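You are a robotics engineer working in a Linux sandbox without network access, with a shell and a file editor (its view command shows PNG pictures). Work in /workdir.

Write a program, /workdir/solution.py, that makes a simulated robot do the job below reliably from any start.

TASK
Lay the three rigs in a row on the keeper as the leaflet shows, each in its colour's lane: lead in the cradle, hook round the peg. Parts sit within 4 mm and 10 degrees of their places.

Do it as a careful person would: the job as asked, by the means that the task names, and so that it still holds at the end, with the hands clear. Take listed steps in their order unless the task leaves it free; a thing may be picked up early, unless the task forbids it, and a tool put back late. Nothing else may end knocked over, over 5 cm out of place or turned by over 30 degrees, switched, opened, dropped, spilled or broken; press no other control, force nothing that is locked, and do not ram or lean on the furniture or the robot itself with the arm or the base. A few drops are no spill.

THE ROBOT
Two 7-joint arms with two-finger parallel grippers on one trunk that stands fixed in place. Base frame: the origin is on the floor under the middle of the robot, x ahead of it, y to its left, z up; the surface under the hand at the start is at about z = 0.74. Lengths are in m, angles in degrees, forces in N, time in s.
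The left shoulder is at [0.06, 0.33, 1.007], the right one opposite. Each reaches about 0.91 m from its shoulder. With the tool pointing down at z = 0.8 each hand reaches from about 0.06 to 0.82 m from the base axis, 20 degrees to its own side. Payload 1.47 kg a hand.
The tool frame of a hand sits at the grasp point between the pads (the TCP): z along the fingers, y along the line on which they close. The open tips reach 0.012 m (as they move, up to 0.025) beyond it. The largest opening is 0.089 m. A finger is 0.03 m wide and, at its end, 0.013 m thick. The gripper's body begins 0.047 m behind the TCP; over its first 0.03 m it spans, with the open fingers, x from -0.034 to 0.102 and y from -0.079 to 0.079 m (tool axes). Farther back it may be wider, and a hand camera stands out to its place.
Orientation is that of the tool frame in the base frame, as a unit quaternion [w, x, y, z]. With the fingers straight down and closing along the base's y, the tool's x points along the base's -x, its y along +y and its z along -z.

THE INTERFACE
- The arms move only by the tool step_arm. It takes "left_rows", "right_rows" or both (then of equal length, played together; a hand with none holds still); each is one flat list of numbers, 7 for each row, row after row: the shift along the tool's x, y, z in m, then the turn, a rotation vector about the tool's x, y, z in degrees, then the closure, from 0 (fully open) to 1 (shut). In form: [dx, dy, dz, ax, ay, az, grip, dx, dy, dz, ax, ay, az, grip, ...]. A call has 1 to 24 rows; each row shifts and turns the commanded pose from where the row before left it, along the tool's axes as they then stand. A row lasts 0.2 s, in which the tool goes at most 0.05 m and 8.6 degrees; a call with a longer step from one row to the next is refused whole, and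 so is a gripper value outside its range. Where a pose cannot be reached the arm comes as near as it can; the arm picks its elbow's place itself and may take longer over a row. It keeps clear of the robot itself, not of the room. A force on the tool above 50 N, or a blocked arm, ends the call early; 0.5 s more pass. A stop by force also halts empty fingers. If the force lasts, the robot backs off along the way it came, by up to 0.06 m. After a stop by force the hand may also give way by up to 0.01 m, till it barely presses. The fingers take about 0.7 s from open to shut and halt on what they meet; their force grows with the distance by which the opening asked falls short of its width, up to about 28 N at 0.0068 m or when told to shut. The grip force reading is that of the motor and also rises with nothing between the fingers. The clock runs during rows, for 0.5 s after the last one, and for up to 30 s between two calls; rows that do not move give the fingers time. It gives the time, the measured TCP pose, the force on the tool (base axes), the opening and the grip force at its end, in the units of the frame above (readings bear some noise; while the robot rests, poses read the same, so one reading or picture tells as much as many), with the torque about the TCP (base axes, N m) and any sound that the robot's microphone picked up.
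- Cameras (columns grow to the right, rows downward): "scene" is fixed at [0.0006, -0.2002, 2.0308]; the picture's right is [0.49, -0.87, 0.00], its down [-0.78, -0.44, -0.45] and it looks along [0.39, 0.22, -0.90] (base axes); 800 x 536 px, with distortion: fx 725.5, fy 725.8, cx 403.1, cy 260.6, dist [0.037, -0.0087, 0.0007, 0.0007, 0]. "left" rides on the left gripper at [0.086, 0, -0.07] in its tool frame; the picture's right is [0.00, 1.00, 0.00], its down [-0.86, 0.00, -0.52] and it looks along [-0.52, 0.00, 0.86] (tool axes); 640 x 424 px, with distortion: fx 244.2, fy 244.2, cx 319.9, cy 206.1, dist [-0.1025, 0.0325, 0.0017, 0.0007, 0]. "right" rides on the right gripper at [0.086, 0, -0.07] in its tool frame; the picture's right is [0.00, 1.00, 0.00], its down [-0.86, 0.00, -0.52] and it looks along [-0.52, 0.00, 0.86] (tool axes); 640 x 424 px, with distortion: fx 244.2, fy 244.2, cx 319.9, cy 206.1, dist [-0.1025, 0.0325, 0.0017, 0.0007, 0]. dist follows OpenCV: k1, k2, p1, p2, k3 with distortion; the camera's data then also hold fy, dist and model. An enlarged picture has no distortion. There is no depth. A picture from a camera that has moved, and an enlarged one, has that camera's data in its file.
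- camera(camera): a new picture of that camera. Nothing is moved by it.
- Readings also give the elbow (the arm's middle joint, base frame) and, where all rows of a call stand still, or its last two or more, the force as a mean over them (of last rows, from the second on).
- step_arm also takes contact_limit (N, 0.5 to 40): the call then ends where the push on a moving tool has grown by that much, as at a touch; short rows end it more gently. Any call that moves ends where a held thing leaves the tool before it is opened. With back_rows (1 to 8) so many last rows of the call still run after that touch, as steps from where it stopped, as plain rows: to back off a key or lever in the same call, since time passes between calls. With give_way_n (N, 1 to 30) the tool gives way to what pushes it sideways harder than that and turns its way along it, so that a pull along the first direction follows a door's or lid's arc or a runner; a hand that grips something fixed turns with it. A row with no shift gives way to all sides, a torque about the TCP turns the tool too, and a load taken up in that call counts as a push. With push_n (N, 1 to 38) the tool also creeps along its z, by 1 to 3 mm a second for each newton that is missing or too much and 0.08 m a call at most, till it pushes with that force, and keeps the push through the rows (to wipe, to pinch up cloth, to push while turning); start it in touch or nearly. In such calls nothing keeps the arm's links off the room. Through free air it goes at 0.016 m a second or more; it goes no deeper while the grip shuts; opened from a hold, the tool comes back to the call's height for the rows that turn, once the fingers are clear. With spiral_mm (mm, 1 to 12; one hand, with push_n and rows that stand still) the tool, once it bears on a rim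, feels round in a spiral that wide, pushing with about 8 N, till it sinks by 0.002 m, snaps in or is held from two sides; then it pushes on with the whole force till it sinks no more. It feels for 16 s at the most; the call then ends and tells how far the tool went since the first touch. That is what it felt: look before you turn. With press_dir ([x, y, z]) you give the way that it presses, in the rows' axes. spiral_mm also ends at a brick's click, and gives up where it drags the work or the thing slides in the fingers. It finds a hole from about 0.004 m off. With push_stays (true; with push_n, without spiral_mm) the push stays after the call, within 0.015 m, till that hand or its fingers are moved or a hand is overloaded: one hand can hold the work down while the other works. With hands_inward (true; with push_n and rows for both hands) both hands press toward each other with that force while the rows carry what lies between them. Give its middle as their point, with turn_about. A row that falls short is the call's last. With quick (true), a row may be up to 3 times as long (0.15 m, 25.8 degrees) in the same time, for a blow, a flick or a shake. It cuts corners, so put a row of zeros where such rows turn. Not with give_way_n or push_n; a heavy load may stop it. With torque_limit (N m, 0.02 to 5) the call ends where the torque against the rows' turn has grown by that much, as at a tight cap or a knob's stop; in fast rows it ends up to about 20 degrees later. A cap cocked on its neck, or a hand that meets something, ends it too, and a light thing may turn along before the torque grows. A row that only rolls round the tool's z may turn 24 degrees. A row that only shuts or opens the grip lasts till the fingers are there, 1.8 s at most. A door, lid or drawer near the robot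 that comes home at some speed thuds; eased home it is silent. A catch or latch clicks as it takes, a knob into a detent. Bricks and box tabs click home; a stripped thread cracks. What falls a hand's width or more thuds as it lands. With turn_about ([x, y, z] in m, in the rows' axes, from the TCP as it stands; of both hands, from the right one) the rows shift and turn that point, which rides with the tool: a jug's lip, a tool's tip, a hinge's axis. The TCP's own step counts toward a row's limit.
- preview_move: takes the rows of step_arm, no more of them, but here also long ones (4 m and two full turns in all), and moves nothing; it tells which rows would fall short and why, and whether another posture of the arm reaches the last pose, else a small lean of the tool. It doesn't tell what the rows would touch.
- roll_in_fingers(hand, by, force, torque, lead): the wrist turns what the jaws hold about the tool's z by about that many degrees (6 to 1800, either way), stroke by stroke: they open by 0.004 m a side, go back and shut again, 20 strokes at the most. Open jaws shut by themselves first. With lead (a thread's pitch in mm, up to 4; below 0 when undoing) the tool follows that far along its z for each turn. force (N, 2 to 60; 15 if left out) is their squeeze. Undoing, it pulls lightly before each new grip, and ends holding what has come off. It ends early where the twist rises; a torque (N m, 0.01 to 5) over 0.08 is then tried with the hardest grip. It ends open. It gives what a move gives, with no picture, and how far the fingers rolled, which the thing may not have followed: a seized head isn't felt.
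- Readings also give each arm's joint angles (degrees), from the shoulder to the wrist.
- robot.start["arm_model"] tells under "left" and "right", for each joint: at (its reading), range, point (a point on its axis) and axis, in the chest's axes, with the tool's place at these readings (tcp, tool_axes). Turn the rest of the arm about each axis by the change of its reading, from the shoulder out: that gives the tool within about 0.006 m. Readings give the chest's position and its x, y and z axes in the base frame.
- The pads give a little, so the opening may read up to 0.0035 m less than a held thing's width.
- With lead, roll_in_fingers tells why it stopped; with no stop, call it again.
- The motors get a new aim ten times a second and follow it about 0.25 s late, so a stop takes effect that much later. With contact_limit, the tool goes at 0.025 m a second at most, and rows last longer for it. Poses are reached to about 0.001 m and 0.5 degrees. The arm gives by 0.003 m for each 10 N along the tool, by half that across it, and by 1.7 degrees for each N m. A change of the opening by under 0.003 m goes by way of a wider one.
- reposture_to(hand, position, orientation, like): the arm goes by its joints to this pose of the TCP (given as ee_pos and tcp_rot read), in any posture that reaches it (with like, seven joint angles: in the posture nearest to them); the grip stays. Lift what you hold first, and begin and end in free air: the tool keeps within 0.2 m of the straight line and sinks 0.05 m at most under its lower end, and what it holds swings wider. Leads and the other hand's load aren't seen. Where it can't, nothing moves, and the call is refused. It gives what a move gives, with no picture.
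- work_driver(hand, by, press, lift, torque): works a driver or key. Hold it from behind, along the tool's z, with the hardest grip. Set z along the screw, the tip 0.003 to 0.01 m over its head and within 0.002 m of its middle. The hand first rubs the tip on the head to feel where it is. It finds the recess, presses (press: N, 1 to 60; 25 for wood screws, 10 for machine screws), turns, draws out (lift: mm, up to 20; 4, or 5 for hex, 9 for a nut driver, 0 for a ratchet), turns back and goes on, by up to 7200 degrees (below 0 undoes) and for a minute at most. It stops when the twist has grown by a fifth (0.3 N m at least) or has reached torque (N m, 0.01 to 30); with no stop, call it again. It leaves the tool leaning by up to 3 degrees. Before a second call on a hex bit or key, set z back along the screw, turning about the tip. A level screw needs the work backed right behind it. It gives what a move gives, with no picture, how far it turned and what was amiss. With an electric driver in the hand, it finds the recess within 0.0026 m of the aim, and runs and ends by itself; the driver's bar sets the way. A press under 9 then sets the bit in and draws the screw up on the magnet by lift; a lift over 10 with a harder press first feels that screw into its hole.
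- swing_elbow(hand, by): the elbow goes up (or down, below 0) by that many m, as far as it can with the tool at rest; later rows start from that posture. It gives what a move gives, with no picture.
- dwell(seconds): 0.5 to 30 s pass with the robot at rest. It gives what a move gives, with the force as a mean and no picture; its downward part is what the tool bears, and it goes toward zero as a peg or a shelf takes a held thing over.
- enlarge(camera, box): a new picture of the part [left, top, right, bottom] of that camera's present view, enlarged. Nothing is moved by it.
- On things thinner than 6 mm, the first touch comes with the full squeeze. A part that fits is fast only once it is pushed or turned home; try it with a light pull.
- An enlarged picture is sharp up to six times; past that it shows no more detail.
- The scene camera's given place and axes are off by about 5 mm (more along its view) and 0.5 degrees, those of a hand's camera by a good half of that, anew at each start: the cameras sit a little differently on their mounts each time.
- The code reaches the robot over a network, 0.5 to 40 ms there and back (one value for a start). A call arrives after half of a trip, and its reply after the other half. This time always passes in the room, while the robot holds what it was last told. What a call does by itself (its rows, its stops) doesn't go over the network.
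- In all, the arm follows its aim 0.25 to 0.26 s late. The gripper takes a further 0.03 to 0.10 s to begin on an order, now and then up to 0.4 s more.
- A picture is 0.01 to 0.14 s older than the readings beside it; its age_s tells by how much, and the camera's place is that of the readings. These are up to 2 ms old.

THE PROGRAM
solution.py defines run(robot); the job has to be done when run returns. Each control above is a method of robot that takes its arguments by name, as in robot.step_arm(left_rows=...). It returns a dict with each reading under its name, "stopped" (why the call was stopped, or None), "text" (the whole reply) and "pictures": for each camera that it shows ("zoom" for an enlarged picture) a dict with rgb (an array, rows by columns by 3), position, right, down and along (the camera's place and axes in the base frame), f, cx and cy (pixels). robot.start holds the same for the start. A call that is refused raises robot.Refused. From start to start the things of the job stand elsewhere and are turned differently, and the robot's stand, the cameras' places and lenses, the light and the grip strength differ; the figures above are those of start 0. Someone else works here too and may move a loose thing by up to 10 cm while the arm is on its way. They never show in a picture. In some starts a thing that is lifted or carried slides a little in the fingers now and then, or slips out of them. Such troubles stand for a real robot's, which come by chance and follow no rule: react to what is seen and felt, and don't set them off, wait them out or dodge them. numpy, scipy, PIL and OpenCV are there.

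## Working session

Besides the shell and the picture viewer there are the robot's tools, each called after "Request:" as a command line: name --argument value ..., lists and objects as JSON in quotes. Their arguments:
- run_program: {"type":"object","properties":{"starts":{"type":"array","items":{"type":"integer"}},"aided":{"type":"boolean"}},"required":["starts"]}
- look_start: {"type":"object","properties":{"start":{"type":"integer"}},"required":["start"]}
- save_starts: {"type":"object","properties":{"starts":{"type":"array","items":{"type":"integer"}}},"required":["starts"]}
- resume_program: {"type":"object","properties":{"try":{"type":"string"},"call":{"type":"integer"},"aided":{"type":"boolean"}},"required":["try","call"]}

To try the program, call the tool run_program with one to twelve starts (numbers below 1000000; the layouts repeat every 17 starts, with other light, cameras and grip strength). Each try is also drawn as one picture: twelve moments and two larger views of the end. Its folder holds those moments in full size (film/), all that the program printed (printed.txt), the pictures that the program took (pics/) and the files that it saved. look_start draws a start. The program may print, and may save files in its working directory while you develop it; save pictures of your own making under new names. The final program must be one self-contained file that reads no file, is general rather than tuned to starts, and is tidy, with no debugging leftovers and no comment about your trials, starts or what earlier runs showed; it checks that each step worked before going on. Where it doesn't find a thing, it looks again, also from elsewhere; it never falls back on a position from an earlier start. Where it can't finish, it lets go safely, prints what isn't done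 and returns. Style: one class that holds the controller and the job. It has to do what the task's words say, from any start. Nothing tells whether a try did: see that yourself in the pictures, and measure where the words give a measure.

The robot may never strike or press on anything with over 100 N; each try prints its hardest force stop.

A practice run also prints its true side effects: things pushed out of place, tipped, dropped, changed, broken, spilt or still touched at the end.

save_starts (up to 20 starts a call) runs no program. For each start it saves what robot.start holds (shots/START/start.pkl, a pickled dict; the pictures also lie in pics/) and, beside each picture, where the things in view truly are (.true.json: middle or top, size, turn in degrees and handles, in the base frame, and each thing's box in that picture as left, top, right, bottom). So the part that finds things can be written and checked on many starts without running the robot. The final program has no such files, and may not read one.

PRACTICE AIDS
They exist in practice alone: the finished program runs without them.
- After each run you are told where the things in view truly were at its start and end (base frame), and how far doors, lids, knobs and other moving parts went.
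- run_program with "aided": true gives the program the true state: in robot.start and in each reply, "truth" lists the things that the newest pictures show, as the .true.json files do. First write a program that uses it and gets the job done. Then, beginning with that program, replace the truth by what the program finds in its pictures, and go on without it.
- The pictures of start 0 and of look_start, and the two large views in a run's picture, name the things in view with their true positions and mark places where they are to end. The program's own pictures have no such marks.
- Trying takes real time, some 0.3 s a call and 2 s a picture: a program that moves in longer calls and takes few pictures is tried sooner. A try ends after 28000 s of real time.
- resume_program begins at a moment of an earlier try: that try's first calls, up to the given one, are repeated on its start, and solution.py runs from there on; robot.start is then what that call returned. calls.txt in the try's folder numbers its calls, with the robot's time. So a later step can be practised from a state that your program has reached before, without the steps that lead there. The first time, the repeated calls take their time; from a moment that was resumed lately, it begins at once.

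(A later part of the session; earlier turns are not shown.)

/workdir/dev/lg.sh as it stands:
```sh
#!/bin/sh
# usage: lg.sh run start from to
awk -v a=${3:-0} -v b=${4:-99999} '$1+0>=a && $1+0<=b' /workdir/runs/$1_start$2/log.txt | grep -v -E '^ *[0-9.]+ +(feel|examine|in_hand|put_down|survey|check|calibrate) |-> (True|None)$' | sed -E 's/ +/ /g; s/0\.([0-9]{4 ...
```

```bash
cd /workdir; for s in 6 7 14; do echo ==== $s; W=135 dev/lg.sh 012 $s 30 260 | grep -v -E "^ [0-9.]+ (pick|-> \[|-> False|-> -?\.|fol None)" | head -26; done
```

```text
==== 6
 33.9 -> {'hook': '[.5769 -.0152 .7447 126.1 5.5 -17.2]', 'lead': '[.5611 .1358 .7461 -153.6 -5.3 -3.0]'}
 33.9 fetch red hook 0
 43.2 fit [9, 10] red hook [.5776 -.0131 .7459 130.3 1.4 11.4] m0.18 w0.95 TRUE [ .5773 -.0131 0.745 ] 131 t14
 50.2 carry right red hook [-.0002 .0000 .0035 0.0 0.5 11.4] . . [.3219 -.2450 .7587 117.7 0.0 14.0]
 81.1 fol touch [.3222 -.2446 .7704 117.9 -0.4 2.2] off [ 0.5 0.2 27.3] F [0.1, -0.6, 0.8] w .0138 J3 1.8 el -.3376
 85.5 seat red lead 0
 128.0 -> {'hook': '[.3222 -.2451 .7750 117.9 0.1 13.7]'}
 128.0 fetch red hook 1
 135.0 fit [23, 24] red hook [.3113 -.2402 .7904 101.0 35.2 142.2] minf w0.26 TRUE [ .3212 -.2349 0.765 ] 122 t22
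 135.0 fit [24] red hook [.3072 -.2198 .8511 102.9 53.2 -101.3] m3.00 w0.47 TRUE [ .3212 -.2349 0.765 ] 122 t22
 167.4 -> {'hook': '[.3189 -.2369 .7692 120.7 15.0 44.8]', 'lead': '[.3177 -.2460 .7772 -87.6 -20.5 -0.9]'}
 167.4 fetch red hook 2
 175.1 fit [35, 36] red hook [.3093 -.2381 .7968 103.5 44.2 68.9] minf w0.33 TRUE [ .3212 -.2349 0.765 ] 122 t22
 175.1 fit [36] red hook [.3014 -.2137 .8560 108.4 -44.2 -87.7] m4.25 w0.33 TRUE [ .3212 -.2349 0.765 ] 122 t22
 206.5 -> {'lead': '[.3177 -.2460 .7772 -87.6 -20.5 -0.9]'}
 206.5 fetch red lead 3
 213.3 fit [47, 48] red lead [.3168 -.2436 .7823 268.4 -19.7 12.0] m1.57 w1.00 TRUE [ 0.319 -0.258 0.76 ] 88 t120
 213.3 fit [48] red lead [.3182 -.2397 .7943 268.9 -3.8 -34.5] m0.59 w1.00 TRUE [ 0.319 -0.258 0.76 ] 88 t120
 227.3 -> None 0
 241.5 -> {'lead': '[.3182 -.2397 .7943 88.9 3.8 34.5]', 'hook': '[.3192 -.2380 .7689 283.1 5.1 29.2]'}
 241.5 fetch red lead 4
 251.9 fit [53, 54] red lead [.3103 -.2629 .7998 90.1 -11.8 -1.3] minf w1.00 TRUE [ 0.319 -0.258 0.76 ] 88 t120
 251.9 fit [54] red lead [.3162 -.2646 .8098 88.1 -11.4 34.1] m0.41 w1.00 TRUE [ 0.319 -0.258 0.76 ] 88 t120
==== 7
 34.1 -> {'hook': '[.5247 .1710 .7574 39.6 2.7 11.0]', 'lead': '[.5969 .0849 .7567 159.5 -3.1 1.7]'}
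 34.1 fetch red hook 0
 41.9 fit [9, 10] red hook [.5254 .1707 .7553 39.5 -0.9 14.5] m0.13 w1.00 TRUE [.5259 0.17 0.754 ] 40 t13
 48.2 carry right red hook [.0003 .0000 .0040 0.0 -0.5 14.6] . . [.4717 -.2441 .7587 117.7 -0.0 14.0]
 78.6 fol touch [.4718 -.2441 .7653 117.6 0.4 -0.4] off [-0.1 0.3 22.8] F [-1.0, -0.6, 0.5] w .0138 J3 1.2 el -.3134
 82.8 seat red lead 0
 88.1 travel right None [.4708 -.3441 .8840 89.5 -0.1 -0.2] off [-0.4 0. 0. ] F [-0.3, 0.1, 0.1] w .0886 J3 -27.4 el -.3483
 97.9 travel right None [.4713 -.3440 .8840 89.6 0.2 -0.1] off [0.2 0.1 0. ] F [-0.7, -0.2, -0.1] w .0886 J3 -28.0 el -.3492
 114.2 -> {'hook': '[.4721 -.2445 .7704 117.5 -0.1 14.2]', 'lead': '[.4807 -.2770 .7583 101.1 -7.5 -9.6]'}
 114.2 seat red lead 1
 123.0 fit [19, 20] red lead [.4823 -.2780 .7579 102.6 1.2 2.0] m0.15 w1.00 TRUE [ 0.481 -0.275 0.76 ] 103 t120
 134.5 fit [21] red lead [.4471 -.3989 .7800 89.6 -2.5 2.7] m0.36 w1.00 TRUE [ 0.447 -0.396 0.782] 90 t119
 148.4 fit [22, 23] red lead [.4461 -.3977 .7616 270.1 1.6 -12.5] m0.16 w1.00 TRUE [ 0.447 -0.397 0.761] 90 t133
 148.4 seat red hook 0
 156.5 fit [24, 25] red hook [.4649 -.2937 .7574 42.7 -1.2 13.6] m0.18 w1.00 TRUE [ 0.466 -.2935 0.757 ] 42 t14
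 172.5 fit [26] red hook [.4478 -.1752 .7780 88.0 8.5 2.1] m1.77 w0.95 TRUE [ .4477 -0.175 0.778 ] 89 t7
 172.5 fit [26] red hook [.4478 -.1754 .7778 87.9 9.1 1.4] m1.77 w0.95 TRUE [ .4477 -0.175 0.778 ] 89 t7
 175.8 fol touch [.4489 -.1748 .7698 89.9 6.4 -4.6] off [0.6 0.4 9.2] F [-0.1, -5.2, 1.5] w .0141 J3 -10.8 el -0.285
 186.8 fit [27, 28] red hook [.4488 -.1905 .7579 73.7 -0.1 -0.8] m0.27 w0.85 TRUE [ .4496 -0.191 0.759 ] 73 t0
 186.8 seat red hook 1
 192.3 fit [29, 30] red hook [.4484 -.1906 .7582 72.9 0.8 -1.0] m0.19 w0.77 TRUE [ .4496 -0.191 0.759 ] 73 t0
 203.8 fit [31] red hook [.4475 -.1750 .7772 87.9 4.6 1.5] m0.61 w0.86 TRUE [ .4479 -.1752 0.778 ] 90 t6
 207.0 fol touch [.4491 -.1821 .7703 91.6 7.3 8.0] off [ 0.7 -0.8 9.7] F [0.1, -4.5, 0.8] w .0137 J3 -8.8 el -.2755
 217.9 fit [32, 33] red hook [.4481 -.1920 .7588 92.3 7.5 -34.3] m0.27 w0.66 TRUE [ 0.449 -.1918 0.761 ] 94 t15
 217.9 seat red hook 2
 223.0 fit [34, 35] red hook [.4479 -.1919 .7596 93.2 2.3 -13.0] m0.22 w0.86 TRUE [ 0.449 -.1918 0.761 ] 94 t15
==== 14
 35.5 -> {'hook': '[.7596 -.0495 .7446 77.5 4.8 8.2]', 'lead': '[.7061 -.0694 .7562 275.0 -7.7 6.0]'}
 35.5 fetch red hook 0
 46.0 fit [9, 10] red hook [.7589 -.0493 .7457 82.8 -1.1 15.0] m0.17 w1.00 TRUE [ .7596 -0.049 0.745 ] 83 t13
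 50.7 fol touch [.7579 -.0494 .7439 -96.7 4.1 6.9] off [-1.5 -0.3 2.2] F [-0.4, -0.1, -0.1] w .0276 J3 0.4 el -.2213
 53.5 carry right red hook [-.0010 .0000 .0020 180.0 3.3 21.9] . . [.5216 -.2952 .7588 118.3 0.0 14.0]
 83.9 fol touch [.5209 -.2960 .7591 -61.6 3.1 7.7] off [-1.3 -0.1 14.3] F [0.5, -0.2, -1.1] w .0137 J3 -7.3 el -.3137
 88.2 seat red lead 0
 93.4 travel right None [.4769 -.3958 .8840 90.2 0.2 -0.3] off [-0.1 -0.3 0. ] F [0.9, 0.5, -0.3] w .0891 J3 -26.3 el -0.349
 98.1 fit [11, 12] red lead [.5406 -.3922 .7717 301.5 23.3 -30.0] m1.53 w1.00 TRUE [ 0.54 -0.389 0.775] -9 t90
 98.1 fit [12] red lead [.5403 -.3974 .7627 102.8 -25.8 -21.8] m0.29 w1.00 TRUE [ 0.54 -0.389 0.775] -9 t90
 118.1 fit [13] red lead [.4984 -.4717 .7784 90.1 16.5 -0.0] m0.55 w1.00 TRUE [ 0.499 -0.461 0.789] -92 t85
 130.1 fit [14, 15] red lead [.4974 -.4403 .7727 253.9 32.2 17.5] m1.61 w1.00 TRUE [ 0.499 -0.438 0.775] 150 t90
 130.1 seat red lead 1
 141.3 fit [16, 17] red lead [.4985 -.4380 .7770 68.0 52.8 10.6] m1.55 w1.00 TRUE [ 0.499 -0.438 0.775] 150 t90
 141.3 fit [17] red lead [.4995 -.4345 .7700 257.2 -50.1 -12.8] m0.62 w1.00 TRUE [ 0.499 -0.438 0.775] 150 t90
 147.4 travel right None [.4497 -.4492 .8842 77.3 0.1 0.1] off [-0.5 -0.3 0.2] F [-0.2, 0.7, -0.5] w .0888 J3 -27.8 el -.3523
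 152.1 fit [18, 19] red lead [.4979 -.4394 .7728 87.0 -46.3 29.1] m1.02 w1.00 TRUE [ 0.499 -0.438 0.775] 150 t90
 152.1 fit [19] red lead [.4972 -.4418 .7672 78.1 -43.6 -16.7] m0.42 w1.00 TRUE [ 0.499 -0.438 0.775] 150 t90
 165.7 -> {'hook': '[.5213 -.2955 .7619 118.0 0.1 14.2]', 'lead': '[.5006 -.4320 .7742 74.3 -15.7 -11.5]'}
 165.7 fetch red hook 2
 172.2 fit [24, 25] red hook [.5123 -.2671 .7584 37.2 0.2 12.5] m0.19 w0.91 TRUE [ .5139 -.2672 0.757 ] 37 t14
 185.0 carry right red hook [.0054 .0000 .0042 180.0 0.1 12.4] . . [.5216 -.2952 .7588 118.3 0.0 14.0]
 214.5 fol touch [.5181 -.2895 .7574 -62.0 -0.1 -1.5] off [-0.8 1. 14.9] F [-0.1, 0.3, 0.5] w .0133 J3 5.5 el -.3268
 218.9 seat red lead 0
 224.5 travel right None [.4765 -.3958 .8837 90.3 -0.1 0.1] off [-0.6 -0.3 -0.3] F [-0.2, -1.0, 0.2] w .0889 J3 -31.4 el -.3489
 247.5 -> {'hook': '[.5210 -.2941 .7619 118.0 0.2 14.0]', 'lead': '[.5275 -.3349 .7599 83.7 -5.6 3.7]'}
```

```bash
cd /workdir && ls dev && wc -l dev/*.py && cat dev/p1_vision.py
```

```text
base.py
cal_old.py
cam.py
ed.py
lg.sh
mk.sh
mont.py
p1_vision.py
p2_job.py
p2_old.py
p3_debug.py
p4_red.py
show.py
t1.py
t2.py
t3.py
t4.py
t5.py
t6.py
v.py
   110 dev/base.py
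    50 dev/cal_old.py
    38 dev/cam.py
    10 dev/ed.py
    13 dev/mont.py
   469 dev/p1_vision.py
   621 dev/p2_job.py
   535 dev/p2_old.py
    75 dev/p3_debug.py
     4 dev/p4_red.py
     7 dev/show.py
    25 dev/t1.py
    21 dev/t2.py
    45 dev/t3.py
    14 dev/t4.py
    21 dev/t5.py
    31 dev/t6.py
    12 dev/v.py
  2101 total
"""Lay three fishing rigs on their keeper: each lead in its cradle, each hook round its peg.

A pose is [x, y, z, yaw, pitch, roll] in metres and degrees. A hook's frame sits in the middle of
its bead with x toward the bend, a lead's in its middle with x toward the eye. A hand's frame sits
between the finger tips with x toward its camera and z up the fingers. The keeper's frame sits on
the middle of the yellow stripe with x toward the blue lane and y toward the pegs.
"""
from itertools import combinations, product
from types import SimpleNamespace

import cv2
import numpy as np
from scipy.ndimage import map_coordinates
from scipy.optimize import least_squares
from scipy.spatial.transform import Rotation

LANES = {"red": -0.055, "yellow": 0.0, "blue": 0.055}
STRIPE = np.array([0.0077, 0.0798])     # half width and half length
PEG = np.array([0.0115, 0.1360])        # from the middle of its stripe
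KEEPER_TOP = 0.752
PART_LEVEL = 0.754                      # about where the middle of a lying part is


def lathe(profile, sides):
    """Corner points of a body round the x axis, from (x, radius) pairs."""
    turn = np.arange(sides) * 2 * np.pi / sides
    return np.array([[x, r * np.cos(a), r * np.sin(a)] for x, r in profile for a in turn])


def hook_wire(bend=0.032, radius=0.012, point=0.019):
    """Points along the middle of the hook's wire, and its direction at each."""
    arc = np.radians(np.arange(0, 181, 15))
    line = np.array([[x, 0, 0] for x in np.arange(0.017, bend - 0.001, 0.003)]
                    + [[bend + radius * np.sin(a), radius * (np.cos(a) - 1), 0] for a in arc]
                    + [[x, -2 * radius, 0] for x in np.arange(bend - 0.003, point, -0.003)])
    return line, unit(np.gradient(line, axis=0))


def unit(vectors):
    return vectors / np.maximum(np.linalg.norm(vectors, axis=-1, keepdims=True), 1e-12)


BODY = {"hook": lathe([(-0.0116, 0.004), (-0.008, 0.0069), (0.008, 0.0069), (0.0116, 0.004)], 24),
        "lead": lathe([(-0.0198, 0.006), (-0.014, 0.0091), (0.014, 0.0091), (0.0198, 0.006)], 6)}
AREA = {"hook": 290e-6, "lead": 620e-6}  # of the coloured body's outline
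WIRE, WIRE_RUN = hook_wire()
QUARTER_TURN = np.array([[0, 1], [-1, 0]])
COMPASS = np.array([[np.cos(a), np.sin(a)] for a in np.arange(32) * np.pi / 16])


# ---------------------------------------------------------------- geometry

def wrap(angle):
    return (angle + 180.0) % 360.0 - 180.0


def axes(pose):
    return Rotation.from_euler("ZYX", np.asarray(pose)[..., 3:], degrees=True).as_matrix()


def place(pose, points):
    """Points of a pose's frame, in the base frame."""
    return np.asarray(points) @ axes(pose).T + pose[:3]


def local(pose, points):
    """Points of the base frame, in a pose's frame."""
    return (np.asarray(points) - pose[:3]) @ axes(pose)


def pose_of(position, rotation):
    return np.r_[position, Rotation.from_matrix(rotation).as_euler("ZYX", degrees=True)]


def compose(pose, inner):
    return pose_of(place(pose, inner[:3]), axes(pose) @ axes(inner))


def relative(pose, other):
    return pose_of(local(pose, other[:3]), axes(pose).T @ axes(other))


# ---------------------------------------------------------------- pictures

def make_view(picture, mount):
    """An enlarged (distortion-free) picture with its camera and its colour masks."""
    given = Rotation.from_matrix(np.array([picture["right"], picture["down"], picture["along"]]).T)
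    view = SimpleNamespace(rgb=picture["rgb"], f=picture["f"], ridges=None,
                           centre=np.array([picture["cx"], picture["cy"]]),
                           given=(np.array(picture["position"]), given.as_matrix()))
    red, green, blue = cv2.split(np.log(cv2.GaussianBlur(view.rgb, (0, 0), 0.8) + np.float32(8)))
    warm, cool = red - green, green - blue
    view.masks = {"red": (warm > 0.55) & (cool < 0.5),
                  "yellow": (cool > 0.62) & (warm < 0.45) & (warm > -0.2),
                  "blue": (cool < -0.33) & (warm < -0.15),
                  "braid": (warm < -0.35) & (cool > 0.0)}
    view.ignored = {colour: np.zeros(warm.shape, np.uint8) for colour in LANES}
    return remount(view, mount)


def remount(view, mount):
    """Correct a view's camera by the mount's error: a shift and a small turn in camera axes."""
    position, rotation = view.given
    view.position = position + rotation @ mount[:3]
    view.rotation = rotation @ Rotation.from_rotvec(mount[3:]).as_matrix()
    return view


def depth(view, points):
    return np.maximum((np.asarray(points) - view.position) @ view.rotation[:, 2], 1e-3)


def project(view, points):
    sideways = (np.asarray(points) - view.position) @ view.rotation[:, :2]
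    return sideways / depth(view, points)[..., None] * view.f + view.centre


def rays(view, pixels):
    flat = (np.asarray(pixels, float) - view.centre) / view.f
    return unit(flat @ view.rotation[:, :2].T + view.rotation[:, 2])


def on_level(view, pixels, z):
    ray = rays(view, pixels)
    return view.position + ray * (z - view.position[2]) / np.minimum(ray[..., 2:], -1e-3)


def sample(image, pixels, outside=0):
    return map_coordinates(image, [pixels[..., 1], pixels[..., 0]], order=1, cval=outside)


def disc(radius):
    size = 2 * max(1, int(round(radius))) + 1
    return cv2.getStructuringElement(cv2.MORPH_ELLIPSE, (size, size))


def silhouette(view, points):
    mask = np.zeros(view.rgb.shape[:2], np.uint8)
    corners = np.clip(project(view, points), -5000, 5000).round().astype(np.int32)
    return cv2.fillConvexPoly(mask, cv2.convexHull(corners), 1)


def contours(mask):
    found, _ = cv2.findContours(mask.astype(np.uint8), cv2.RETR_EXTERNAL, cv2.CHAIN_APPROX_NONE)
    return [c[:, 0] for c in found if len(c) >= 12]


def off_border(view, pixels, margin=2):
    size = np.array(view.rgb.shape[1::-1])
    return ((pixels >= margin) & (pixels < size - margin)).all(-1)


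# ---------------------------------------------------------------- the keeper

def spot_keeper(view):
    """The keeper's rough pose from its three stripes, or None."""
    stripes = {colour: [] for colour in LANES}
    for colour in LANES:
        for contour in contours(view.masks[colour]):
            flat = on_level(view, contour, KEEPER_TOP)[:, :2].astype(np.float32)
            middle, size, _ = cv2.minAreaRect(flat)
            if abs(max(size) - 2 * STRIPE[1]) < 0.02 and abs(min(size) - 2 * STRIPE[0]) < 0.008:
                stripes[colour].append(np.array(middle))
    for red in stripes["red"]:
        for blue in stripes["blue"]:
            across = blue - red
            between = any(np.linalg.norm(y - (red + blue) / 2) < 0.012 for y in stripes["yellow"])
            if between and abs(np.linalg.norm(across) - 2 * LANES["blue"]) < 0.012:
                yaw = np.degrees(np.arctan2(across[1], across[0]))
                return np.r_[(red + blue) / 2, KEEPER_TOP, yaw, 0, 0]
    return None


def fit_keeper(views, keeper, keeper_known):
    """Fit the camera's mount error and the keeper's pose to the stripes' edges.

    Returns both, and the median misfit in metres.
    """
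    def outside(view, pixels, pose, lane):
        flat = local(pose, on_level(view, pixels, pose[2]))[:, :2] - [lane, 0]
        return (np.abs(flat) - STRIPE).max(1)

    def misfits(x, edges):
        pose = keeper + np.r_[x[6:9], np.degrees(x[9]), 0, 0]
        return np.concatenate([outside(remount(view, x[:6]), pixels, pose, lane)
                               - x[10] * depth(view, pose[:3]) / view.f
                               for view, pixels, lane in edges])

    spread = np.r_[[0.003] * 3, [0.006] * 3, [0.02, 0.02, 0.0005, 0.05], 1.0]
    spread[6:10] *= 1e-3 if keeper_known else 1.0
    x, edges = np.zeros(11), []
    for view in views:
        for colour, lane in LANES.items():
            pixels = np.vstack(contours(view.masks[colour]) + [np.zeros((0, 2))])[::4]
            pixels = pixels[off_border(view, pixels)]
            edges.append((view, pixels[np.abs(misfits(x, [(view, pixels, lane)])) < 0.015], lane))
    if sum(len(pixels) for _, pixels, _ in edges) < 150:
        return np.zeros(6), keeper, np.inf
    for scatter in (0.008, 0.003, 0.001, 0.0005, 0.0003, 0.0003):
        weights = 1 / (1 + (misfits(x, edges) / scatter) ** 2) / 0.0006
        x = least_squares(lambda x: np.r_[misfits(x, edges) * weights, x / spread], x, x_scale=spread).x
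    return x[:6], keeper + np.r_[x[6:9], np.degrees(x[9]), 0, 0], np.median(np.abs(misfits(x, edges)))


def ignore_keeper(view, keeper):
    """Mark the keeper's stripes and pegs, so that they are not taken for parts."""
    margin = 0.001 + 0.006 * depth(view, keeper[:3])
    corners = np.array([[x, y, 0] for x in (-1, 1) for y in (-1, 1)]) * np.r_[STRIPE + margin, 0]
    peg = np.array([np.r_[PEG + (0.010 + margin) * way, z] for way in COMPASS for z in (0.005, 0.015)])
    for colour, lane in LANES.items():
        for points in (corners, peg):
            points = place(keeper, points + [lane, 0, 0])
            if depth(view, points).min() > 0.02:
                view.ignored[colour] |= silhouette(view, points)


# ---------------------------------------------------------------- the parts

def body_mask(view, colour, scale):
    """A colour's pixels off the keeper's markings, with the gaps under braid and wire closed."""
    mask = (view.masks[colour] & (view.ignored[colour] == 0)).astype(np.uint8)
    mask = cv2.morphologyEx(mask, cv2.MORPH_OPEN, disc(0.0006 * scale))
    return cv2.morphologyEx(mask, cv2.MORPH_CLOSE, disc(0.0018 * scale))


def blobs(view, colour, near):
    """Compact patches of a colour, each with its ray, place and true area if it lies flat."""
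    found = []
    for contour in contours(body_mask(view, colour, view.f / depth(view, near))):
        middle, size, angle = cv2.minAreaRect(contour)
        if max(size) < 4 * min(size) and off_border(view, contour).all():
            ray, spot = rays(view, middle), on_level(view, middle, PART_LEVEL)
            area = cv2.contourArea(contour) + len(contour) / 2
            area *= (depth(view, spot) / view.f) ** 2 * (ray @ view.rotation[:, 2])
            found.append(SimpleNamespace(origin=view.position, ray=ray, spot=spot, area=area))
    return found


def triangulate(sightings):
    """The point nearest to the blobs' rays, and how far the worst ray passes from it."""
    across = [np.eye(3) - np.outer(s.ray, s.ray) for s in sightings]
    point = np.linalg.lstsq(sum(across), sum(a @ s.origin for a, s in zip(across, sightings)),
                            rcond=None)[0]
    return point, max(np.linalg.norm(a @ (point - s.origin)) for a, s in zip(across, sightings))


def extents(view, colour, region, scale):
    """How far a colour reaches within a region in each compass direction, in pixels.

    Also tells for each direction whether that end is in plain view.
    """
    pixels = np.vstack(contours(body_mask(view, colour, scale) & region) + [np.zeros((0, 2), int)])
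    if len(pixels) == 0:
        return None
    ends = pixels[(pixels @ COMPASS.T).argmax(0)]
    unknown = cv2.dilate(view.ignored[colour] | (1 - region), disc(3))
    plain = off_border(view, ends) & (unknown[ends[:, 1], ends[:, 0]] == 0)
    return (ends * COMPASS).sum(1) + 0.5, plain


def extent_misfit(view, seen, points, scale):
    """Seen less modelled extents in metres; a hidden end only counts where it sticks out."""
    reach, plain = seen
    misfit = (reach - (project(view, points) @ COMPASS.T).max(-2)) / scale
    return np.where(plain, misfit, np.maximum(misfit, 0))


RIDGE_SCALE = 2500.0    # pixels per metre in the ridge maps
RIDGE_TURNS = 12


def ridge_maps(view, middle):
    """For each direction, how much each spot round a hook looks like the middle of a bare wire."""
    zoom = RIDGE_SCALE * depth(view, middle) / view.f
    size = int(0.14 * RIDGE_SCALE)
    shift = size / 2 - project(view, middle) * zoom
    smooth = cv2.GaussianBlur(np.log(view.rgb + np.float32(20)), (0, 0), max(0.7, 0.6 / zoom))
    coloured = np.any(list(view.masks.values()), axis=0).astype(np.float32)
    image, coloured = (cv2.warpAffine(source, np.c_[zoom * np.eye(2), shift], (size, size),
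                                      borderMode=cv2.BORDER_REPLICATE) for source in (smooth, coloured))
    gx, gy = (cv2.Sobel(image, cv2.CV_32F, dx, 1 - dx, scale=1 / 8) for dx in (1, 0))
    xx, xy, yy = (gx * gx).sum(2), (gx * gy).sum(2), (gy * gy).sum(2)
    grid = np.mgrid[-5:6, -5:6].astype(np.float32)
    maps = []
    for angle in np.arange(RIDGE_TURNS) * np.pi / RIDGE_TURNS:
        c, s = np.float32(np.cos(angle)), np.float32(np.sin(angle))
        crosswise = np.maximum(xx * s * s - 2 * xy * c * s + yy * c * c, 0)
        edge = np.maximum(np.sqrt(crosswise) - np.sqrt(np.maximum(xx + yy - crosswise, 0)), 0)
        edge /= edge + 0.05
        along, across = grid[1] * c + grid[0] * s, grid[0] * c - grid[1] * s
        kernel = np.exp(-0.5 * ((along / 4) ** 2 + (across / 0.9) ** 2)).round(3)
        edge = cv2.filter2D(edge, -1, kernel / kernel.sum())
        bands = [cv2.warpAffine(edge, np.float32([[1, 0, -s * offset], [0, 1, c * offset]]), edge.shape[::-1])
                 for offset in (2.3, -2.3, 7, -7)]
        maps.append(np.minimum(bands[0], bands[1]) - (bands[2] + bands[3]) / 4)
    return SimpleNamespace(maps=np.array(maps) * (1 - coloured), zoom=zoom, shift=shift, middle=middle)


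def ridge_strength(view, middle, pixels, runs):
    """The ridge maps at these pixels, for wire running in these picture directions."""
    if view.ridges is None or np.linalg.norm(view.ridges.middle - middle) > 0.012:
        view.ridges = ridge_maps(view, middle)
    turn = np.round(np.arctan2(runs[..., 1], runs[..., 0]) / np.pi * RIDGE_TURNS) % RIDGE_TURNS
    at = pixels * view.ridges.zoom + view.ridges.shift
    turn = np.broadcast_to(turn, at.shape[:-1])
    return map_coordinates(view.ridges.maps, [turn, at[..., 1], at[..., 0]], order=1)


def trace_wire(view, pose, scale, span):
    """Where the wire is seen beside its modelled points: pixels, normals and weights."""
    pixels = project(view, place(pose, WIRE))
    runs = unit(project(view, place(pose, WIRE + 0.001 * WIRE_RUN)) - pixels)
    normals = runs @ QUARTER_TURN
    offsets = np.linspace(-span, span, 41) * scale
    across = pixels[:, None] + offsets[:, None] * normals[:, None]
    profile = ridge_strength(view, pose[:3], across, runs[:, None])
    peak = profile.max(1)
    top = np.maximum(profile - 0.7 * peak[:, None], 0) + 1e-9
    pixels = pixels + (top @ offsets / top.sum(1))[:, None] * normals
    return pixels, normals, np.clip(peak / 0.2, 0, 1)


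def search_turn(views, colour, kind, middle):
    """The best of many orientations for a part with this middle."""
    poses = np.array([[*middle, yaw, pitch, 0] for yaw in range(0, 360, 4)
                      for pitch in range(-32, 33, 8)], float)
    cost = 0.1 * (poses[:, 4] / 30) ** 2
    for view in views:
        scale = view.f / depth(view, middle)
        around = np.linalg.norm(BODY[kind], axis=1).max() + 0.004
        ball = middle + around * COMPASS @ view.rotation[:, :2].T
        seen = extents(view, colour, silhouette(view, ball), scale)
        if seen is not None:
            misfit = extent_misfit(view, seen, BODY[kind] @ axes(poses).transpose(0, 2, 1) + middle, scale)
            shift = misfit @ COMPASS * 2 / len(COMPASS)
            cost += np.abs(misfit - shift @ COMPASS.T).mean(1) / 0.002
    if kind == "lead":
        return poses[cost.argmin()]
    likely, rolls = np.argsort(cost)[:300], np.arange(-165, 181, 15)
    poses, cost = np.repeat(poses[likely], len(rolls), 0), np.repeat(cost[likely], len(rolls))
    poses[:, 5] = np.tile(rolls, len(likely))
    turned = axes(poses).transpose(0, 2, 1)
    for view in views:
        scale = view.f / depth(view, middle)
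        pixels = project(view, WIRE @ turned + middle)
        runs = project(view, (WIRE + 0.001 * WIRE_RUN) @ turned + middle) - pixels
        # Wire that is foreshortened, or that hides the other leg, is worth less.
        apart = np.abs(((pixels[:, -1] - pixels[:, 0]) @ QUARTER_TURN * unit(runs[:, 0])).sum(1)) / scale
        worth = np.linalg.norm(runs, axis=2) / (0.001 * scale) * np.clip(0.4 + apart / 0.015, 0, 1)[:, None]
        cost -= (worth * (np.minimum(ridge_strength(view, middle, pixels, runs), 0.2) - 0.03)).mean(1) / 0.05
    return poses[cost.argmin()]


def fit_part(views, colour, kind, pose, spread):
    """Refine a part's pose, which is known to about spread, on its outline and its wire.

    Returns the pose with the outline's misfit in metres and the share of wire that was seen.
    """
    prior = pose
    scales = [view.f / depth(view, pose[:3]) for view in views]

    def misfits(pose):
        body, wire = place(pose, BODY[kind]), place(pose, WIRE)
        return (np.concatenate([extent_misfit(view, seen, body, scale)
                                for view, seen, scale in zip(views, outlines, scales)]),
                np.array([((project(view, wire) - pixels) * normals).sum(1) * weights / scale
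                          for view, (pixels, normals, weights), scale in zip(views, traces, scales)]))

    def residuals(pose):
        outline, wire = misfits(pose)
        return np.r_[outline / 0.0005, wire.ravel() / 0.0004, (pose - prior) / spread]

    for span in (0.005, 0.003, 0.002):
        outlines = [extents(view, colour, cv2.dilate(silhouette(view, place(pose, BODY[kind])),
                                                     disc(span * scale)), scale)
                    for view, scale in zip(views, scales)]
        if any(seen is None for seen in outlines):
            return SimpleNamespace(pose=pose, misfit=np.inf, wire=0.0)
        traces = [trace_wire(view, pose, scale, span) for view, scale in zip(views, scales)
                  if kind == "hook"]
        pose = least_squares(residuals, pose, loss="soft_l1", x_scale=[0.001] * 3 + [2] * 3).x
    outline, wire = misfits(pose)
    plain = np.concatenate([seen[1] for seen in outlines])
    shares = [np.mean(weights * (np.abs(off) < 0.001)) for (_, _, weights), off in zip(traces, wire)]
    return SimpleNamespace(pose=pose, wire=min(shares, default=1.0),
                           misfit=np.abs(outline[plain]).mean() if plain.mean() > 0.25 else np.inf)


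def eye_likeness(view, pose):
    """How much the front of this lead pose shows a metal eye with the braid at it."""
    scale = view.f / depth(view, pose[:3])
    grey = cv2.GaussianBlur(np.log(view.rgb.mean(2, dtype=np.float32) + 20), (0, 0), 0.0002 * scale)
    edges = np.hypot(*np.gradient(grey)) * 0.001 * scale
    coloured = np.any([view.masks[colour] for colour in LANES], axis=0).astype(np.uint8)
    edges *= cv2.dilate(coloured, disc(0.0007 * scale)) == 0
    patch = np.concatenate([COMPASS * r for r in np.linspace(0.15, 1, 8)])
    eye = project(view, place(pose, [0.0232, 0, 0]))
    metal = sample(np.minimum(edges, 0.6), eye + patch * 0.0025 * scale).mean()
    braid = sample(view.masks["braid"].astype(np.float32), eye + patch * 0.007 * scale).mean()
    return metal + min(braid, 0.05)


def find_part(views, colour, kind, near):
    """A part's pose from close views with no knowledge of how it is turned, or None."""
    sightings = []
    for view in views:
        def oddness(blob):
            return abs(np.log(blob.area / AREA[kind])) + np.linalg.norm((blob.spot - near)[:2]) / 0.06
        blob = min(blobs(view, colour, near), key=oddness, default=None)
        if blob is None or oddness(blob) > 1.6:
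            return None
        sightings.append(blob)
    middle = triangulate(sightings)[0] if len(views) > 1 else \
        on_level(views[0], project(views[0], sightings[0].spot), near[2])
    pose = search_turn(views, colour, kind, middle)
    fit = fit_part(views, colour, kind, pose, np.array([0.01, 0.01, 0.003, 30, 15, 30]))
    if kind == "lead":
        other_way = compose(fit.pose, np.array([0, 0, 0, 180.0, 0, 0]))
        fit.eye = sum(eye_likeness(view, fit.pose) - eye_likeness(view, other_way) for view in views)
        if fit.eye < 0:
            fit.pose, fit.eye = other_way, -fit.eye
    return fit


def match_parts(views, colour, known):
    """Add rough poses of a rig's missing parts, from patches at table height in two overviews."""
    seen = [blobs(view, colour, on_level(view, np.array(view.rgb.shape[1::-1]) / 2, PART_LEVEL))
            for view in views]
    patches = []
    for i, j in combinations(range(len(views)), 2):
        for pair in product(seen[i], seen[j]):
            point, miss = triangulate(pair)
            small, large = sorted(blob.area for blob in pair)
            if (miss < 0.004 and -0.02 < point[2] - PART_LEVEL < 0.028 and pair[0].ray @ pair[1].ray < 0.99
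                    and small > AREA["hook"] / 2 and large < 2 * min(small, AREA["lead"])
                    and all(np.linalg.norm(point - patch.point) > 0.012 for patch in patches)
                    and all(np.linalg.norm(point - pose[:3]) > 0.02 for pose in known.values())):
                patches.append(SimpleNamespace(point=point, area=large, views=[views[i], views[j]]))
    found, best = dict(known), 0.3
    for patch in [] if "hook" in known else patches:
        fit = find_part(patch.views, colour, "hook", patch.point) if patch.area < 1.6 * AREA["hook"] else None
        if fit is not None and fit.wire > best:
            found["hook"], best = fit.pose, fit.wire
    others = [p for p in patches if "hook" not in found or np.linalg.norm(p.point - found["hook"][:3]) > 0.012]
    if others and "lead" not in known:
        patch = min(others, key=lambda patch: abs(np.log(patch.area / AREA["lead"])))
        fit = find_part(patch.views, colour, "lead", patch.point)
        found["lead"] = np.r_[patch.point, 0, 0, 0] if fit is None else fit.pose
    return found


def clutter_map(views, keeper):
    """A function that tells how many edges lie round a line between two points of the keeper's frame."""
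    step, half = 0.002, 0.7
    xs = np.arange(-half, half, step)
    grid = place(keeper, np.stack([*np.meshgrid(xs, xs, indexing="ij"), np.zeros((len(xs),) * 2)], -1))
    maps = []
    for view in views:
        image = cv2.GaussianBlur(np.log(view.rgb + np.float32(20)), (0, 0), 0.8)
        edges = np.linalg.norm(np.gradient(image, axis=(0, 1)), axis=(0, 3)) > 0.06
        edges = edges + 3.0 * np.any([view.masks[colour] for colour in LANES], axis=0)
        maps.append(sample(edges, project(view, grid), outside=1))
    spread = cv2.GaussianBlur(np.min(maps, axis=0), (0, 0), 0.022 / step)

    def clutter(ends):
        at = ((np.linspace(*ends, 5) + half) / step).astype(int)
        return spread[at[:, 0], at[:, 1]] @ [4, 1, 1, 1, 2]

    return clutter
```

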